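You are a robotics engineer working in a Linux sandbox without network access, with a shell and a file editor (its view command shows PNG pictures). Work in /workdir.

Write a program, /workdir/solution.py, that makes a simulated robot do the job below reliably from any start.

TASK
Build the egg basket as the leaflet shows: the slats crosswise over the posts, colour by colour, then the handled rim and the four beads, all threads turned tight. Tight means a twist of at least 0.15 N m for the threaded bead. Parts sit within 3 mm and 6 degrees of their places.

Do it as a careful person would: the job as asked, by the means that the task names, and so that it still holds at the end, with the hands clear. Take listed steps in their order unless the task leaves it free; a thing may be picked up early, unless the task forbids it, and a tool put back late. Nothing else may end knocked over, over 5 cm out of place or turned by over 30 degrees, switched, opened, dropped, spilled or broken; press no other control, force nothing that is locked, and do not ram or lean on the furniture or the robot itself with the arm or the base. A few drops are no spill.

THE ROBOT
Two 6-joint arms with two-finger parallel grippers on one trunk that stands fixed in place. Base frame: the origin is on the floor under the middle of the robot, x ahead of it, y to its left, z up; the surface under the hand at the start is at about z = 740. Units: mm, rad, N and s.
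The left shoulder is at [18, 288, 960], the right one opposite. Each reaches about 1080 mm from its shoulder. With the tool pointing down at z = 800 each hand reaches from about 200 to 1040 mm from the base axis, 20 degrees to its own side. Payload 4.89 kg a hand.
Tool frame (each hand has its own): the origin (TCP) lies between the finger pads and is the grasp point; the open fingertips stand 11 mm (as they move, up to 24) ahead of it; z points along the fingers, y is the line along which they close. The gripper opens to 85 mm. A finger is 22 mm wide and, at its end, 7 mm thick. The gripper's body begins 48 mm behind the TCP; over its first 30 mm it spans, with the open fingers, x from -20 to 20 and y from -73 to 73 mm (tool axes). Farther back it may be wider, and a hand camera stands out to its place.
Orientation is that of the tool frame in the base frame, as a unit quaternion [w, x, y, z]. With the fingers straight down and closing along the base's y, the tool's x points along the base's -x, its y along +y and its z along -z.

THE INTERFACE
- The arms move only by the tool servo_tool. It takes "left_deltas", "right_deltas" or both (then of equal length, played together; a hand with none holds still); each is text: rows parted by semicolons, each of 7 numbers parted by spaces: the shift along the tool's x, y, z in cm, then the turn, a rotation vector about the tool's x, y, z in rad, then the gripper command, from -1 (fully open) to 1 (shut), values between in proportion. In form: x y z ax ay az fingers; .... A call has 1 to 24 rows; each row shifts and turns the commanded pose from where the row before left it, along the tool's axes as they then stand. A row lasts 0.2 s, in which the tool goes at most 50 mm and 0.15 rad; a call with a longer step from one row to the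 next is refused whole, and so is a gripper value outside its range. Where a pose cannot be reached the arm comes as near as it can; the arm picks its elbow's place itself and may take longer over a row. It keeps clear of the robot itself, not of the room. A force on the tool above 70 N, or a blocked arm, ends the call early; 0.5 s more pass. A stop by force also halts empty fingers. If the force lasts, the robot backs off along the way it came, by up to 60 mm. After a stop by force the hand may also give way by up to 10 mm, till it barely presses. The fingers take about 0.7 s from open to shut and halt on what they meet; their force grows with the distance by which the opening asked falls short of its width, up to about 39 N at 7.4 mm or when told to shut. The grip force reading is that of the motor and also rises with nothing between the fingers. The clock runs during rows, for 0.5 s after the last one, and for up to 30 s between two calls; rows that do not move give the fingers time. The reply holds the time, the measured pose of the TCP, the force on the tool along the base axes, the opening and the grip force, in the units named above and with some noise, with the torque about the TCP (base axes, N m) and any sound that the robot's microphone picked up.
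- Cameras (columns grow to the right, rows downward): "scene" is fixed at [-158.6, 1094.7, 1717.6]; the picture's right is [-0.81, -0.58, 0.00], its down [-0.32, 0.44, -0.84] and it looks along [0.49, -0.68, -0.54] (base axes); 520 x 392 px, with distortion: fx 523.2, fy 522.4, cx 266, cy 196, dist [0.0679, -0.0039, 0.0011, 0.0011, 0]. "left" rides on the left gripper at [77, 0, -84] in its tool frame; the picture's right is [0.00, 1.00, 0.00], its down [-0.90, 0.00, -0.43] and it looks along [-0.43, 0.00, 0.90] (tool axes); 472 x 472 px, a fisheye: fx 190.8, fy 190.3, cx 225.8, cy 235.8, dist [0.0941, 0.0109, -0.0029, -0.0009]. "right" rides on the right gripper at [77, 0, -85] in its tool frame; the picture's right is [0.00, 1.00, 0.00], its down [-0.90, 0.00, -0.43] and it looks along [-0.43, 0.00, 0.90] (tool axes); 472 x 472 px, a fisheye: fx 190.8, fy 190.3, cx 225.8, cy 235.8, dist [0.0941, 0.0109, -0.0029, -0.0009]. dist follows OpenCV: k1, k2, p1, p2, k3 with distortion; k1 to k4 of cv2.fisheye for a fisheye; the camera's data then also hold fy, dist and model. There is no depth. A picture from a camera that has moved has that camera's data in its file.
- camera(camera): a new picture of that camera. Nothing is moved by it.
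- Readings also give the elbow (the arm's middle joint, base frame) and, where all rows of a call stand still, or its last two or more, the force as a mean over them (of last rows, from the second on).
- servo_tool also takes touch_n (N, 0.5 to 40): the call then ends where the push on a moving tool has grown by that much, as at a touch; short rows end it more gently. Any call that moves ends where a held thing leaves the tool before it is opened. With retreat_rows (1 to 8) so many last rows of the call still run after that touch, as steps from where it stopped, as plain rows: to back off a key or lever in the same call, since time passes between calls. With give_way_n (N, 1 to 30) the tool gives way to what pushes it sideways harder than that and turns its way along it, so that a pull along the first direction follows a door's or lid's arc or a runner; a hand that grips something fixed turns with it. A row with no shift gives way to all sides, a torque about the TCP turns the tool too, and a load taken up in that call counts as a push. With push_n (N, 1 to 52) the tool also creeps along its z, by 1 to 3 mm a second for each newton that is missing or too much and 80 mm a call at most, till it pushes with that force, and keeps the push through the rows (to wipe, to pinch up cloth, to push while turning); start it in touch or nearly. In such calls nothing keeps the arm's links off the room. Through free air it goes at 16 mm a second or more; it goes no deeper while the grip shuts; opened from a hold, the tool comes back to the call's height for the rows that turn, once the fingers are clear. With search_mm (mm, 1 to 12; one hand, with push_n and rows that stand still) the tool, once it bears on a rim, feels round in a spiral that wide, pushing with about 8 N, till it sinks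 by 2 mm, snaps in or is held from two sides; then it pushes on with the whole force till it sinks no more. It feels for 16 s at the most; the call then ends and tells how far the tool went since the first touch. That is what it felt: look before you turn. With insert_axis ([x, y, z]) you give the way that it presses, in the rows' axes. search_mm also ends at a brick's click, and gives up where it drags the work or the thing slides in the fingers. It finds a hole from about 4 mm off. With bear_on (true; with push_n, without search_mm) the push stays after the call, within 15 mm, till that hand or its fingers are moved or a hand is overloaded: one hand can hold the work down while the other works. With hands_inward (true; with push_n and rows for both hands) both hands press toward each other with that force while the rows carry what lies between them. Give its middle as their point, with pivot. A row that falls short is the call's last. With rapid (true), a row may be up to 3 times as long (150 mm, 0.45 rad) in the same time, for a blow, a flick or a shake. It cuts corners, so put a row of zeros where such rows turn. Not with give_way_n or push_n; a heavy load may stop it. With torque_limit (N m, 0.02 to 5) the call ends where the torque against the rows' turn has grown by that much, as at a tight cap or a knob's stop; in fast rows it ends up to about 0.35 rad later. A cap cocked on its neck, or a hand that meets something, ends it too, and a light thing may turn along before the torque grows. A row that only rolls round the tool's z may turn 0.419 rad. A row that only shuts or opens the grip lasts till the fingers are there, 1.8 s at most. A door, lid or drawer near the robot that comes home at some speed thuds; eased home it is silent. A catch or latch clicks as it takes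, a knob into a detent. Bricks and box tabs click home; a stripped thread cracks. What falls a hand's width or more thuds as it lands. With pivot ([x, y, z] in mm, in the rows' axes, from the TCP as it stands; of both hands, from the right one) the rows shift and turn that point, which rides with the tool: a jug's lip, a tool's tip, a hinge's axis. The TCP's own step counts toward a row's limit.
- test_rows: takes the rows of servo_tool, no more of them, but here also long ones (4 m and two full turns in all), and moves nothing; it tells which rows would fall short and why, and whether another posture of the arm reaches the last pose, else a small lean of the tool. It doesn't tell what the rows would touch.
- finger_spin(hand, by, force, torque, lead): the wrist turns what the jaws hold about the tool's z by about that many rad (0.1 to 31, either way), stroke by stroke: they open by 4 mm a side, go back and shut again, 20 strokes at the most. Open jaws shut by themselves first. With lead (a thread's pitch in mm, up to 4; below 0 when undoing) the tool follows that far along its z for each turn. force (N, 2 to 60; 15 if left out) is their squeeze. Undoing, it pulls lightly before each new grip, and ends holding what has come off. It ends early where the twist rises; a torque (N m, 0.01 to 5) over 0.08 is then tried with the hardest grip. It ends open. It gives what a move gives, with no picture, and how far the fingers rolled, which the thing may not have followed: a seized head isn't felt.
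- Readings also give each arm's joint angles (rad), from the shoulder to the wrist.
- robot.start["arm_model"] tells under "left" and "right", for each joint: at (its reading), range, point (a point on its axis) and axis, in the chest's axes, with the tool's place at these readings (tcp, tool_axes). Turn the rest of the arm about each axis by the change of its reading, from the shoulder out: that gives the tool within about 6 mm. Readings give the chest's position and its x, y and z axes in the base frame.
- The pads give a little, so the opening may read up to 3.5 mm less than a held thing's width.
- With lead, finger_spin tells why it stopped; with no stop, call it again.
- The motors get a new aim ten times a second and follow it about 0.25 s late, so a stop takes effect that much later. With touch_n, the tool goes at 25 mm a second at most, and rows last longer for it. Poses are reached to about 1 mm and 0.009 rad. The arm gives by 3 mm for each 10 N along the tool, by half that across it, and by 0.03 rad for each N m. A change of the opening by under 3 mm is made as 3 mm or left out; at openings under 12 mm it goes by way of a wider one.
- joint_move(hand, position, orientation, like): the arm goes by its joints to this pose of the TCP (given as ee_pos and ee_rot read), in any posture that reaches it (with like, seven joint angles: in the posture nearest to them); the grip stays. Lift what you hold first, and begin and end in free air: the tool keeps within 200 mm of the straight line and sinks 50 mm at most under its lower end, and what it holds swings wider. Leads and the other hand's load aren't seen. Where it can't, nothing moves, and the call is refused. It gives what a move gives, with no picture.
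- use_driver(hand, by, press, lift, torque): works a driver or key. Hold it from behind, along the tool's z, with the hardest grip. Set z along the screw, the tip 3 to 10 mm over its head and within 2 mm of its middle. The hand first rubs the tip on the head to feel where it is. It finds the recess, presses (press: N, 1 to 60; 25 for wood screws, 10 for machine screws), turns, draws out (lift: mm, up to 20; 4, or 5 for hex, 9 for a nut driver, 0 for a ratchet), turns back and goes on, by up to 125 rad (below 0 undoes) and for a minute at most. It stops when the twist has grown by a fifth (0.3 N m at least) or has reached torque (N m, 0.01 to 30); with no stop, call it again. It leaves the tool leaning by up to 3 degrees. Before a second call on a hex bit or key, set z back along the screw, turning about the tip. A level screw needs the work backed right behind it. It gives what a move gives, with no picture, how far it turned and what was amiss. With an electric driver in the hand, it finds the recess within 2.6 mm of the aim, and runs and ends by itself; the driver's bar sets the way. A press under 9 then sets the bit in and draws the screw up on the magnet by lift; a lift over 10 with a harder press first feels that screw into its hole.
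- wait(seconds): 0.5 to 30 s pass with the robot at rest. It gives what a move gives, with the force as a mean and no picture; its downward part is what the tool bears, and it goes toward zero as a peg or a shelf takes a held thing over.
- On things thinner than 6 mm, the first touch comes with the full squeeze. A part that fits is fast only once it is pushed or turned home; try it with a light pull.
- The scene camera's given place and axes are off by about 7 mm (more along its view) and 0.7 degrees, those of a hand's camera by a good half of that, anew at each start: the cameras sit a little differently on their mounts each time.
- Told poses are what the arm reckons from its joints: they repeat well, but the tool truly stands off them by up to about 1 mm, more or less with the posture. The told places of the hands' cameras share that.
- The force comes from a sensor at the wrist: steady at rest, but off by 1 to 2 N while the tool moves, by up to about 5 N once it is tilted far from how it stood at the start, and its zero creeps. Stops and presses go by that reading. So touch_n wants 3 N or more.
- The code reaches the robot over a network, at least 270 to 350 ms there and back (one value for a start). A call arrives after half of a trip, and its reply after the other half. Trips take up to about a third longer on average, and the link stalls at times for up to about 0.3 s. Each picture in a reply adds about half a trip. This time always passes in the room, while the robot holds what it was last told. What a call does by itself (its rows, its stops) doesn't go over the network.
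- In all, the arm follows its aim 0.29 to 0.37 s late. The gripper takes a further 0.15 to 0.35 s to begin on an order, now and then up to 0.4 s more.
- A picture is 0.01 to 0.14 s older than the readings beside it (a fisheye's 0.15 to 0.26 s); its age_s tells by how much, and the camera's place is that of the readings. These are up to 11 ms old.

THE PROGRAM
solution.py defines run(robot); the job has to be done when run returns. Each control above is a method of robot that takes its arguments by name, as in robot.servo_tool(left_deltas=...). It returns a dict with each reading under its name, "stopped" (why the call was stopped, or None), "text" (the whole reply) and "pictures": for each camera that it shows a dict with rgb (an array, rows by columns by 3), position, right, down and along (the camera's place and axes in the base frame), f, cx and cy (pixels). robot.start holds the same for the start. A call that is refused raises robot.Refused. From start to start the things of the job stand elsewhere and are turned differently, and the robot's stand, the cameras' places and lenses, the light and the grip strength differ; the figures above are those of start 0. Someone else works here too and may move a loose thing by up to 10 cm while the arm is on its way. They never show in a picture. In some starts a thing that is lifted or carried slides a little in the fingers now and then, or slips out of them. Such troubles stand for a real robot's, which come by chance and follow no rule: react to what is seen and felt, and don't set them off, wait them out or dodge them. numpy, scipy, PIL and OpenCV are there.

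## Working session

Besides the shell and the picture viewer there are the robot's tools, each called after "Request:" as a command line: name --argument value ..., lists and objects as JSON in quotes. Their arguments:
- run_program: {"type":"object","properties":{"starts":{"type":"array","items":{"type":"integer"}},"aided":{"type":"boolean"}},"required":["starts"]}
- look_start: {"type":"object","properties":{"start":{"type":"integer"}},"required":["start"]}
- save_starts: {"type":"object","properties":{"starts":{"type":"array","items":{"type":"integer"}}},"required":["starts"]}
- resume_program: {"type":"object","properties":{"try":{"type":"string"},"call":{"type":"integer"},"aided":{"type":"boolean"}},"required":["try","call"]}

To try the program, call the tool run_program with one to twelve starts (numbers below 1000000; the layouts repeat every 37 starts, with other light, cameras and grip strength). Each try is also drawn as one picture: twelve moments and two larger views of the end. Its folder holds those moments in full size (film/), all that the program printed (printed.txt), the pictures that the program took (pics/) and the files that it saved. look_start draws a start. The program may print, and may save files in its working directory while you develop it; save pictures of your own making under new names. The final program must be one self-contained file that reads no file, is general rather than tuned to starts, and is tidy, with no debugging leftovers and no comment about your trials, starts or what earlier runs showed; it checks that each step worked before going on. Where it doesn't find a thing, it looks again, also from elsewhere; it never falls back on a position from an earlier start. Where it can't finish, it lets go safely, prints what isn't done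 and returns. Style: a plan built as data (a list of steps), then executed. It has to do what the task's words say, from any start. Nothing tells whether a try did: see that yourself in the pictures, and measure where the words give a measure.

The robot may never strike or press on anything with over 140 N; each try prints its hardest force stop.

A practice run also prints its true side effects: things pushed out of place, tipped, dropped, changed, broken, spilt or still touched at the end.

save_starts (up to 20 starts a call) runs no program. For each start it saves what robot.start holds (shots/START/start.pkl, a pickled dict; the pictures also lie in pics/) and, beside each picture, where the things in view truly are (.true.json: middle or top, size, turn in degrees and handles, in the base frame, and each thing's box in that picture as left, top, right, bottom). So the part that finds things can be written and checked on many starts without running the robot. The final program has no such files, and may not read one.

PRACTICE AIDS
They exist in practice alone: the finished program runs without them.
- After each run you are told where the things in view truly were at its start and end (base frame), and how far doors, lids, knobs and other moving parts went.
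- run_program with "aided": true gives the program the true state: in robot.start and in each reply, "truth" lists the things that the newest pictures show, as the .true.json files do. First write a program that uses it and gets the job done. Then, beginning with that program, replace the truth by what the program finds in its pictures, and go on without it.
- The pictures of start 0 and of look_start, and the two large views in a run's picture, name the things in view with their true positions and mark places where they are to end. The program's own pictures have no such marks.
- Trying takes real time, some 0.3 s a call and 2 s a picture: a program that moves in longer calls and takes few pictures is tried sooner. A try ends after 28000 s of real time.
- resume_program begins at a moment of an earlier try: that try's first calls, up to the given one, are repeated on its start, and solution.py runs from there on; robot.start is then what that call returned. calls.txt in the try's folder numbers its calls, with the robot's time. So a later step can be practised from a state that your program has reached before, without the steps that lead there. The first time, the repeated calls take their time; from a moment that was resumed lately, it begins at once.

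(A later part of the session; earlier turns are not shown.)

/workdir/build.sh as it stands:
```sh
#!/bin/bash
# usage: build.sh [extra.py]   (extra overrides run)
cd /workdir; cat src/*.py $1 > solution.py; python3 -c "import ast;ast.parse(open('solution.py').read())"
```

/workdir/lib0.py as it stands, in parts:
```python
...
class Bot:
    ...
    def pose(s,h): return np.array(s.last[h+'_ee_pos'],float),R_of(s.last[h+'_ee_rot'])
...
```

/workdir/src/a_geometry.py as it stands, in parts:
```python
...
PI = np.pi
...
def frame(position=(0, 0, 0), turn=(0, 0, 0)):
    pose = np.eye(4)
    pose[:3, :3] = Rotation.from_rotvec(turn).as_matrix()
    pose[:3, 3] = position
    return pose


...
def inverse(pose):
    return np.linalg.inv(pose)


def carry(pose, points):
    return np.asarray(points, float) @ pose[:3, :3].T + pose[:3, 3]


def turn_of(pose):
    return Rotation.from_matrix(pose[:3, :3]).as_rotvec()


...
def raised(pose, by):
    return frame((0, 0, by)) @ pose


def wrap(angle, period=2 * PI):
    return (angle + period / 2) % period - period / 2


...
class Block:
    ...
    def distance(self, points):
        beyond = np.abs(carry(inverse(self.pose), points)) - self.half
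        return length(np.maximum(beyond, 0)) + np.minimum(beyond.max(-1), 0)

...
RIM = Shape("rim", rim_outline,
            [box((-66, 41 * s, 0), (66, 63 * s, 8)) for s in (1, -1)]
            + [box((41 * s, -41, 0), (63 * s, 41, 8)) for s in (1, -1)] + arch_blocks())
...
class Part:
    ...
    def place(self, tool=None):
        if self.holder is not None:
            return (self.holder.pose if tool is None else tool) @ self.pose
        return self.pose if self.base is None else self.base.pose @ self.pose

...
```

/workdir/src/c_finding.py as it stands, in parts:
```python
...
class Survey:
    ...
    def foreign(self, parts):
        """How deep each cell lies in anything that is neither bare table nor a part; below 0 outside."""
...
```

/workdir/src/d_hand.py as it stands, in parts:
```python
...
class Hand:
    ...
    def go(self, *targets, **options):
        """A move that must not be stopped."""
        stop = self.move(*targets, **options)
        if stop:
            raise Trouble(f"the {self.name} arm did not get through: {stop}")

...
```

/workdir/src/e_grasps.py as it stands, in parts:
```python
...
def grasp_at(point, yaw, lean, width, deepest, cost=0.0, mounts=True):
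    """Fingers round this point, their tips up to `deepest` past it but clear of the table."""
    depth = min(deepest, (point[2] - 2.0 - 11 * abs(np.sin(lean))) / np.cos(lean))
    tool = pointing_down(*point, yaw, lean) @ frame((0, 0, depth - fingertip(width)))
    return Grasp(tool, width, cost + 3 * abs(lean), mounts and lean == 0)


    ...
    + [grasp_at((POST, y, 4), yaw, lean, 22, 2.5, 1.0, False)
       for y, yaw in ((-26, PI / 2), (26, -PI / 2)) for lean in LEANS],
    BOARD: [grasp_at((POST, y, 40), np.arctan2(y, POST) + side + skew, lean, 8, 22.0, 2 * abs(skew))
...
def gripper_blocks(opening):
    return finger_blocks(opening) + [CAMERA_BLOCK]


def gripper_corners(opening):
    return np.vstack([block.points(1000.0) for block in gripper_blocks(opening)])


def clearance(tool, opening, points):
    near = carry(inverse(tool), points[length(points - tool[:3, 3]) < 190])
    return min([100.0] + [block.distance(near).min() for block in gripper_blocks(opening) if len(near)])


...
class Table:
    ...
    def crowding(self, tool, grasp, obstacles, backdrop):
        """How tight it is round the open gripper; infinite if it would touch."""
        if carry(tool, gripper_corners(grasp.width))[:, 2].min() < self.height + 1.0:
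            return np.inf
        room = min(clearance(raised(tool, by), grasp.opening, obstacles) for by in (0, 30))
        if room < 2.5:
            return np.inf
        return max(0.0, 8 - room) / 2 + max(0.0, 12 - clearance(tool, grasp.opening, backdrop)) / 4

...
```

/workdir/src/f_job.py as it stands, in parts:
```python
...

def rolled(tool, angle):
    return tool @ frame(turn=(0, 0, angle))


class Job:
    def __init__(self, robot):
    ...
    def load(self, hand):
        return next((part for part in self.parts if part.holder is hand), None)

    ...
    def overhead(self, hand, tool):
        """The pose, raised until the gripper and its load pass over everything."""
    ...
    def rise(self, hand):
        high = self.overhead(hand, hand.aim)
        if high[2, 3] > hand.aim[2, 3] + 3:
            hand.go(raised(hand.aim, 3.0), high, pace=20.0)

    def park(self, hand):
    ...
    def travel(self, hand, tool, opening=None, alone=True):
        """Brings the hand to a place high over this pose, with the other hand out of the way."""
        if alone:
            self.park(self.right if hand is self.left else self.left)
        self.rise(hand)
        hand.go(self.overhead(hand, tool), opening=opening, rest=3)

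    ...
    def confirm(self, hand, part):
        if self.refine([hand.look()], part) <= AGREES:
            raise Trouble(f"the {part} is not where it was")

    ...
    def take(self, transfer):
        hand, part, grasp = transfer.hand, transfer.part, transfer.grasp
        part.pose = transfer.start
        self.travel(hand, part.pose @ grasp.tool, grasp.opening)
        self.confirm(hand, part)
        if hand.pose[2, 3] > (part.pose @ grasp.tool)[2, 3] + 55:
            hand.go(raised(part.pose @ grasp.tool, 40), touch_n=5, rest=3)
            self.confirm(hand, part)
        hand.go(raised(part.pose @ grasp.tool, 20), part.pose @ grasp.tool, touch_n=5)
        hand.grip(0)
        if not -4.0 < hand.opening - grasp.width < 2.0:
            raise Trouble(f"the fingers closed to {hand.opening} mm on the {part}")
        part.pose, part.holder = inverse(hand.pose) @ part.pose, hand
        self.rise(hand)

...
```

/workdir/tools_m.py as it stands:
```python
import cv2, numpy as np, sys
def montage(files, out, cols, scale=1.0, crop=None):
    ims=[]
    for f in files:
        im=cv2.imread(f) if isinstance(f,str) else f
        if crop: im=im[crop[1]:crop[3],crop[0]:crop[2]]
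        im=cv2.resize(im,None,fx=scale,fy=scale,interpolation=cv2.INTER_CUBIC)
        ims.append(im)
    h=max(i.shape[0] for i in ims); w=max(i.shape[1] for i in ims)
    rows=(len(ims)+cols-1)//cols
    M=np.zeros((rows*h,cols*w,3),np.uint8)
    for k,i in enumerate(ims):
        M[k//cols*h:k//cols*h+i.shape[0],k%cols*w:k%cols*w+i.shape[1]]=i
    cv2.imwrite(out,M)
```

```bash
cd /workdir && sed -i 's/for y, yaw in ((-26, PI \/ 2), (26, -PI \/ 2)) for lean in LEANS\]/for y, yaw in ((-19, PI \/ 2), (19, -PI \/ 2)) for lean in LEANS[1:]]/' src/e_grasps.py && python3 - <<'EOF'
from dev import *
for y in (-14,-19,-24):
  for lean in (.1,.2,.3,.4,.6):
    g=grasp_at((52,y,4),PI/2,lean,22,2.5)
    near=carry(inverse(g.tool),RIM.points)
    D=[b.distance(near).min() for b in gripper_blocks(g.opening)]
    print(y,lean,np.round(min(D),1),int(np.argmin(D)),carry(g.tool,gripper_corners(22))[:,2].min().round(1),[round(clearance(raised(g.tool,b),40,RIM.points),1) for b in (30,60)])
EOF
python3 t7.py 3 5 10 2>/dev/null
```

```text
-14 0.1 -5.6 0 2.0 [np.float64(-8.2), np.float64(-2.4)]
-14 0.2 -3.4 1 2.0 [np.float64(-3.2), np.float64(-1.0)]
-14 0.3 0.6 1 2.0 [np.float64(1.5), np.float64(0.8)]
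-14 0.4 6.3 1 2.0 [np.float64(7.1), np.float64(1.9)]
-14 0.6 9.0 7 2.0 [np.float64(17.4), np.float64(4.0)]
-19 0.1 -5.1 1 2.0 [np.float64(-3.7), np.float64(2.0)]
-19 0.2 -2.4 1 2.0 [np.float64(0.9), np.float64(3.5)]
-19 0.3 1.8 1 2.0 [np.float64(6.4), np.float64(4.8)]
-19 0.4 7.7 2 2.0 [np.float64(12.1), np.float64(6.0)]
-19 0.6 4.9 2 2.0 [np.float64(18.3), np.float64(8.0)]
-24 0.1 -4.6 1 2.0 [np.float64(1.0), np.float64(6.8)]
-24 0.2 -1.4 1 2.0 [np.float64(5.9), np.float64(8.2)]
-24 0.3 4.1 2 2.0 [np.float64(11.4), np.float64(9.5)]
-24 0.4 3.1 2 2.0 [np.float64(17.1), np.float64(10.4)]
-24 0.6 0.8 2 2.0 [np.float64(20.4), np.float64(12.1)]
3 4s wo:r c1.7 ln0 w8 r-1.1>0.3 sp213 ->(510 15 -0 gap 42) | wh:l c1.9 ln23 w22 r0.2>0.2 sp98 ->(825 135 91 gap 150)
5 4s wo:l c1.9 ln0 w8 r1.0>1.3 sp94 ->(510 15 180 gap 43) | wh:l c1.3 ln23 w22 r-0.3>-0.3 sp122 ->(855 240 76 gap 221) | bl:r c0.3 ln11 w26 r-0.0>-0.0 sp60 ->(810 -90 12 gap 222)
10 5s wo:l c1.8 ln0 w8 r1.2>-0.3 sp286 ->(615 15 10 gap 27) | pi:l c2.0 ln23 w18 r0.3>0.2 sp389 ->(630 165 -2 gap 57)
```

```bash
cd /workdir && df -h . | tail -1; ls runs/011_start0 runs/011_start0/pics | head -30; python3 - <<'EOF'
p='src/a_geometry.py'; s=open(p).read()
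s=s.replace('''def wrap(angle''','''def backed(tool, by):
    return tool @ frame((0, 0, -by))


def rolled(tool, angle):
    return tool @ frame(turn=(0, 0, angle))


def wrap(angle''')
open(p,'w').write(s)
p='src/e_grasps.py'; s=open(p).read()
s=s.replace("clearance(raised(tool, by), grasp.opening, obstacles) for by in (0, 30))","clearance(backed(tool, by), grasp.opening, obstacles) for by in (0, 30, 60))")
open(p,'w').write(s)
p='src/f_job.py'; s=open(p).read()
s=s.replace('''def rolled(tool, angle):
    return tool @ frame(turn=(0, 0, angle))


''','')
s=s.replace('''        high = self.overhead(hand, hand.aim)
        if high[2, 3] > hand.aim[2, 3] + 3:
            hand.go(raised(hand.aim, 3.0), high, pace=20.0)
''','''        need = self.overhead(hand, hand.aim)[2, 3] - hand.aim[2, 3]
        if need > 3:
            clear = raised(hand.aim, 3.0) if self.load(hand) else backed(hand.aim, min(need, 60.0))
            hand.go(clear, self.overhead(hand, clear), pace=20.0)
''')
s=s.replace('''        self.travel(hand, part.pose @ grasp.tool, grasp.opening)
        self.confirm(hand, part)
        if hand.pose[2, 3] > (part.pose @ grasp.tool)[2, 3] + 55:
            hand.go(raised(part.pose @ grasp.tool, 40), touch_n=5, rest=3)
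            self.confirm(hand, part)
        hand.go(raised(part.pose @ grasp.tool, 20), part.pose @ grasp.tool, touch_n=5)
''','''        self.travel(hand, backed(part.pose @ grasp.tool, 60), grasp.opening)
        self.confirm(hand, part)
        hand.go(*[backed(part.pose @ grasp.tool, by) for by in (60, 35)], touch_n=5, rest=3)
        self.confirm(hand, part)
        hand.go(*[backed(part.pose @ grasp.tool, by) for by in (25, 0)], touch_n=5)
''')
open(p,'w').write(s)
EOF
cat > x_spy.py <<'EOF'


import pickle, traceback
_D=open('diag.txt','w'); _R=[None]
def brief(T): return '(%.1f %.1f %.1f|%s)'%(*T[:3,3],' '.join('%.1f'%v for v in np.degrees(turn_of(T))))
def diag(*a): print('[%d %.0f]'%(len(_R[0].log),_R[0].t),*a,file=_D,flush=True)
class Spy:
    def __init__(s,robot): s.r=robot; s.start=robot.start; s.Refused=robot.Refused; s.log=[]; s.t=0; _R[0]=s; s.states={}
    def __getattr__(s,n):
        f=getattr(s.r,n)
        def g(**k):
            o=f(**k); s.t=o.get('t',s.t)
            c=dict(o); c['pictures']={a:{x:y for x,y in p.items() if x!='rgb'} for a,p in o.get('pictures',{}).items()}
            s.log.append((n,k,c))
            if o.get('stopped'): diag('  stop',o['stopped'][:90])
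            extra=[l for l in o['text'].split('\n') if l and not l.startswith(('left','right','chest','t:','stopped','taken'))]
            if extra: diag('  TEXT',extra)
            return o
        return g
def _wrap(name,after):
    f=getattr(Job,name)
    def g(self,*a,**k):
        try: r=f(self,*a,**k)
        except Trouble as e:
            if not getattr(e,'told',0): e.told=1; diag('TROUBLE in',name,':',e)
            raise
        m=after(self,r,*a)
        if m: diag(' ',name,m)
        return r
    setattr(Job,name,g)
_ag=agreement; _last=[0]
def agreement(*a,**k):
    _last.append(_ag(*a,**k)); return _last[-1]
_wrap('refine',lambda j,r,v,p,*a: len(v)==1 and '%s %.2f %s'%(p,r,brief(p.pose)))
_wrap('find_parts',lambda j,r: ' '.join('%s(%.0f %.0f)'%(p.colour[:2],*p.pose[:2,3]) for p in j.parts if p.base is None)+' ag '+' '.join('%.2f'%_ag(j.views,p,j.parts) for p in j.parts if p.base is None))
_wrap('sketch_parts',lambda j,r: str(len(j.parts)))
_wrap('feel_table',lambda j,r: '%.2f'%j.table.height)
_wrap('calibrate',lambda j,r,h: '%s %.2f'%(h.mount_error.round(4),_last[-1]))
_wrap('take',lambda j,r,t: '%s %s w%.1f f%s in %s'%(t.hand.name,t.part,t.hand.opening,t.hand.force,brief(t.part.pose)))
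_wrap('sight',lambda j,r,h,p,*a: '%s %s'%(brief(p.pose),np.round(_last[-2:],2)))
_wrap('check_seated',lambda j,r,h,p: '%.2f'%_last[-1])
_wrap('tighten',lambda j,r,h,s: '%s %s roll %.2f turns %s'%(h.name,h.torque,turn_of(inverse(s)@h.pose)[2],np.round(list(j.turns.values()),1)))
_wrap('check_basket',lambda j,r: '%s %s'%([round(b.pose[2,3],1) for b in j.turns],np.round(_last[-5:],2)))
for _n in('put_on','set_down','screw_down','mount','relocate','place_board','recover','survey'): _wrap(_n,lambda *a:None)
_lg=Job.let_go
def _let_go(j,h,p,pose,base=None):
    diag('  let_go',p,'off',brief(inverse(pose if base is None else base.pose@pose)@p.place()),h.force); _lg(j,h,p,pose,base)
Job.let_go=_let_go
def _state(j):
    P=j.parts
    return dict(err=[h.mount_error for h in j.hands],aim=[h.aim for h in j.hands],asked=[h.asked for h in j.hands],height=j.table.height,foreign=None if j.table.foreign is None else j.table.foreign.astype(np.float16),
        parts=[(p.shape.name,p.colour,p.pose.copy(),p.base is not None,j.turns.get(p)) for p in P],surveys=j.surveys,board=j.board is not None)
_co=Job.carry_out
def _carry_out(j,step,*a):
    diag('STEP',step.name); _R[0].states[len(_R[0].log)]=(step.name,_state(j))
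    if STOP_AT and step.name.startswith(STOP_AT): return False
    return _co(j,step,*a)
Job.carry_out=_carry_out
STOP_AT=None
_run=run
def run(robot):
    robot=Spy(robot); pickle.dump({k:v for k,v in robot.start.items()},open('start.pkl','wb'))
    try: _run(robot)
    except Exception: diag(traceback.format_exc()); raise
    finally: pickle.dump((robot.log,robot.states),open('log2.pkl','wb'))
EOF
./build.sh x_spy.py; python3 t7.py 3 5 2>/dev/null
```

```text
/dev/vda        252G  1.7G   80G   3% /
runs/011_start0:
calls.txt
film
film.png
log.pkl
pics
printed.txt
solution.py

runs/011_start0/pics:
000_left.json
000_left.png
000_right.json
000_right.png
000_scene.json
000_scene.png
005_left.json
005_left.png
007_left.json
007_left.png
010_left.json
010_left.png
014_right.json
014_right.png
016_right.json
016_right.png
019_right.json
019_right.png
3 5s wo:r c1.7 ln0 w8 r-1.1>0.3 sp213 ->(510 15 -0 gap 42) | wh:l c1.9 ln23 w22 r0.2>0.2 sp98 ->(825 135 91 gap 150)
5 5s wo:l c1.9 ln0 w8 r1.0>1.3 sp94 ->(510 15 180 gap 43) | wh:l c1.3 ln23 w22 r-0.3>-0.3 sp122 ->(855 240 76 gap 221) | bl:r c0.3 ln11 w26 r-0.0>-0.0 sp60 ->(810 -90 12 gap 222)
```

Request:
run_program --starts '[2,3,4,10]' --aided true

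```text
start 2: the program ran to its end; ended at 1226 s after 473 calls; force stops 0; side effects: none; picture: runs/012_start2/film.png
truly, at the start (base frame, mm): basket floor board middle [888.0, 37.0, 771.0], turned -173.0 degrees; basket slat middle [609.0, 75.0, 746.0], turned 80.0 degrees; basket slat middle [697.0, -319.0, 746.0], turned -127.0 degrees; basket slat middle [714.0, -105.0, 746.0], turned 154.0 degrees; basket slat middle [690.0, 310.0, 746.0], turned 145.0 degrees; basket slat middle [712.0, 161.0, 746.0], turned -19.0 degrees; basket slat middle [779.0, -219.0, 746.0], turned -6.0 degrees; handled basket rim middle [906.0, 264.0, 789.0], turned -86.0 degrees; threaded bead middle [818.0, -80.0, 752.0], turned 160.0 degrees; threaded bead middle [899.0, -118.0, 752.0], turned -107.0 degrees; threaded bead middle [935.0, -232.0, 752.0], turned 150.0 degrees; threaded bead middle [951.0, -77.0, 752.0], turned -66.0 degrees
truly, at the end (base frame, mm): basket floor board middle [484.0, 70.0, 771.0], turned 178.0 degrees; basket slat middle [483.0, 17.0, 755.0], turned 178.0 degrees; basket slat middle [486.0, 121.0, 755.0], turned 178.0 degrees; basket slat middle [536.0, 68.0, 767.0], turned -91.0 degrees; basket slat middle [432.0, 71.0, 767.0], turned 88.0 degrees; basket slat middle [486.0, 121.0, 779.0], turned -2.0 degrees; basket slat middle [482.0, 18.0, 779.0], turned -2.0 degrees; handled basket rim middle [483.0, 70.0, 834.0], turned -2.0 degrees; threaded bead middle [433.0, 123.0, 805.0], turned 89.0 degrees; threaded bead middle [537.0, 120.0, 805.0], turned 152.0 degrees; threaded bead middle [534.0, 16.0, 805.0], turned -135.0 degrees; threaded bead middle [430.0, 19.0, 805.0], turned -69.0 degrees
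lay the second yellow slat: the yellow slat is not where it was
tighten the near left and far right beads: a bead does not get tight
The basket is built and all four beads are tight.

start 3: the program ran to its end; ended at 1240 s after 512 calls; force stops 0; side effects: none; picture: runs/012_start3/film.png
truly, at the start (base frame, mm): basket floor board middle [767.0, -82.0, 771.0], turned -93.0 degrees; basket slat middle [634.0, -53.0, 746.0], turned -121.0 degrees; basket slat middle [770.0, -404.0, 746.0], turned -14.0 degrees; basket slat middle [652.0, -199.0, 746.0], turned -17.0 degrees; basket slat middle [650.0, 156.0, 746.0], turned 17.0 degrees; basket slat middle [783.0, 29.0, 746.0], turned 1.0 degrees; basket slat middle [750.0, -265.0, 746.0], turned -11.0 degrees; handled basket rim middle [957.0, 88.0, 789.0], turned -89.0 degrees; threaded bead middle [908.0, -91.0, 752.0], turned 61.0 degrees; threaded bead middle [882.0, -202.0, 752.0], turned -43.0 degrees; threaded bead middle [889.0, -396.0, 752.0], turned -103.0 degrees; threaded bead middle [873.0, -327.0, 752.0], turned -105.0 degrees
truly, at the end (base frame, mm): basket floor board middle [514.0, 15.0, 771.0], turned -1.0 degrees; basket slat middle [513.0, -38.0, 755.0], turned 179.0 degrees; basket slat middle [516.0, 66.0, 755.0], turned -1.0 degrees; basket slat middle [462.0, 16.0, 767.0], turned 89.0 degrees; basket slat middle [566.0, 14.0, 767.0], turned -92.0 degrees; basket slat middle [513.0, -37.0, 779.0], turned -1.0 degrees; basket slat middle [516.0, 66.0, 779.0], turned -1.0 degrees; handled basket rim middle [514.0, 14.0, 834.0], turned -1.0 degrees; threaded bead middle [461.0, -36.0, 805.0], turned 103.0 degrees; threaded bead middle [565.0, -38.0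, 805.0], turned 41.0 degrees; threaded bead middle [463.0, 68.0, 805.0], turned -160.0 degrees; threaded bead middle [567.0, 66.0, 805.0], turned -78.0 degrees
lay the first green slat: the green slat is not where it was
start the far right bead: the blue bead has slid in the fingers
tighten the far left and near right beads: a bead does not get tight
The basket is built and all four beads are tight.

start 4: the program ran to its end; ended at 1799 s after 675 calls; force stops 0; side effects: none; picture: runs/012_start4/film.png
truly, at the start (base frame, mm): basket floor board middle [703.0, 0.0, 771.0], turned 41.0 degrees; basket slat middle [832.0, 161.0, 746.0], turned -6.0 degrees; basket slat middle [817.0, -234.0, 746.0], turned -179.0 degrees; basket slat middle [762.0, -137.0, 746.0], turned -2.0 degrees; basket slat middle [759.0, 382.0, 746.0], turned 136.0 degrees; basket slat middle [708.0, 231.0, 746.0], turned -164.0 degrees; basket slat middle [754.0, -190.0, 746.0], turned -4.0 degrees; handled basket rim middle [1003.0, 281.0, 789.0], turned 6.0 degrees; threaded bead middle [856.0, 24.0, 752.0], turned 143.0 degrees; threaded bead middle [894.0, -35.0, 752.0], turned -24.0 degrees; threaded bead middle [958.0, -191.0, 752.0], turned -158.0 degrees; threaded bead middle [966.0, -105.0, 752.0], turned 109.0 degrees
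truly, at the end (base frame, mm): basket floor board middle [579.0, 2.0, 771.0], turned -7.0 degrees; basket slat middle [586.0, 53.0, 755.0], turned -8.0 degrees; basket slat middle [572.0, -50.0, 755.0], turned 173.0 degrees; basket slat middle [631.0, -5.0, 767.0], turned 83.0 degrees; basket slat middle [528.0, 9.0, 767.0], turned 83.0 degrees; basket slat middle [585.0, 53.0, 779.0], turned 173.0 degrees; basket slat middle [573.0, -50.0, 779.0], turned -7.0 degrees; handled basket rim middle [579.0, 2.0, 834.0], turned -7.0 degrees; threaded bead middle [534.0, 60.0, 805.0], turned 103.0 degrees; threaded bead middle [625.0, -56.0, 805.0], turned 49.0 degrees; threaded bead middle [521.0, -43.0, 805.0], turned -119.0 degrees; threaded bead middle [637.0, 47.0, 805.0], turned -33.0 degrees; pincushion middle [813.0, 640.0, 758.0], turned 90.0 degrees
lay the second green slat: the basket is not where it was
start the near left bead: the basket is not where it was
tighten the near left and far right beads: a bead does not get tight
tighten the near left and far right beads: a bead does not get tight
tighten the far left and near right beads: a bead does not get tight
The basket is built and all four beads are tight.

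start 10: the program ran to its end; ended at 1023 s after 387 calls; force stops 0; side effects: none; picture: runs/012_start10/film.png
truly, at the start (base frame, mm): basket floor board middle [653.0, 22.0, 771.0], turned -88.0 degrees; basket slat middle [478.0, 94.0, 746.0], turned 110.0 degrees; basket slat middle [605.0, -317.0, 746.0], turned 123.0 degrees; basket slat middle [470.0, -99.0, 746.0], turned 50.0 degrees; basket slat middle [524.0, 289.0, 746.0], turned 149.0 degrees; basket slat middle [641.0, 129.0, 746.0], turned -2.0 degrees; basket slat middle [683.0, -228.0, 746.0], turned 5.0 degrees; handled basket rim middle [806.0, 263.0, 789.0], turned -84.0 degrees; threaded bead middle [758.0, 56.0, 752.0], turned 162.0 degrees; threaded bead middle [672.0, -86.0, 752.0], turned -166.0 degrees; threaded bead middle [681.0, -169.0, 752.0], turned -91.0 degrees; threaded bead middle [749.0, -163.0, 752.0], turned -143.0 degrees
truly, at the end (base frame, mm): basket floor board middle [616.0, 16.0, 771.0], turned -170.0 degrees; basket slat middle [624.0, -35.0, 755.0], turned -170.0 degrees; basket slat middle [607.0, 68.0, 755.0], turned -171.0 degrees; basket slat middle [667.0, 24.0, 767.0], turned 99.0 degrees; basket slat middle [564.0, 7.0, 767.0], turned 99.0 degrees; basket slat middle [625.0, -35.0, 779.0], turned 10.0 degrees; basket slat middle [607.0, 67.0, 779.0], turned 10.0 degrees; handled basket rim middle [615.0, 16.0, 834.0], turned 10.0 degrees; threaded bead middle [556.0, 59.0, 805.0], turned 143.0 degrees; threaded bead middle [573.0, -44.0, 805.0], turned 150.0 degrees; threaded bead middle [676.0, -27.0, 805.0], turned 0.0 degrees; threaded bead middle [658.0, 76.0, 805.0], turned 125.0 degrees; pincushion middle [663.0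, 640.0, 758.0], turned 90.0 degrees
The basket is built and all four beads are tight.
```

```bash
cd /workdir; grep -c . runs/012*/diag.txt; grep -E "TROUBLE|TEXT|Error" runs/012*/diag.txt | cut -c1-200 | head -50
```

```text
runs/012_start10/diag.txt:180
runs/012_start2/diag.txt:193
runs/012_start3/diag.txt:201
runs/012_start4/diag.txt:227
runs/012_start2/diag.txt:[119 274] TROUBLE in take : the yellow slat is not where it was
runs/012_start2/diag.txt:[373 908] TROUBLE in tighten : a bead does not get tight
runs/012_start3/diag.txt:[56 130] TROUBLE in take : the green slat is not where it was
runs/012_start3/diag.txt:[256 544] TROUBLE in sight : the blue bead has slid in the fingers
runs/012_start3/diag.txt:[438 1056] TROUBLE in tighten : a bead does not get tight
runs/012_start4/diag.txt:[82 194] TROUBLE in sight : the basket is not where it was
runs/012_start4/diag.txt:[238 536] TROUBLE in sight : the basket is not where it was
runs/012_start4/diag.txt:[438 1084] TROUBLE in tighten : a bead does not get tight
runs/012_start4/diag.txt:[499 1258] TROUBLE in tighten : a bead does not get tight
runs/012_start4/diag.txt:[595 1559] TROUBLE in tighten : a bead does not get tight
```

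```bash
cd /workdir && ls && wc -l src/*.py
```

```text
build.sh
cam0.py
dev.py
lib0.py
meas0.py
meas1.py
pics
runs
shots
solution.py
src
start0
t1.py
t2.py
t3.py
t4.py
t5.py
t6.py
t7.py
tmp
tools_m.py
x1.py
x2.py
x3.py
x3_body.py
x4.py
x4_body.py
x_common.py
x_res.py
x_spy.py
  315 src/a_geometry.py
  167 src/b_fitting.py
  103 src/c_finding.py
  135 src/d_hand.py
  137 src/e_grasps.py
  481 src/f_job.py
 1338 total
```

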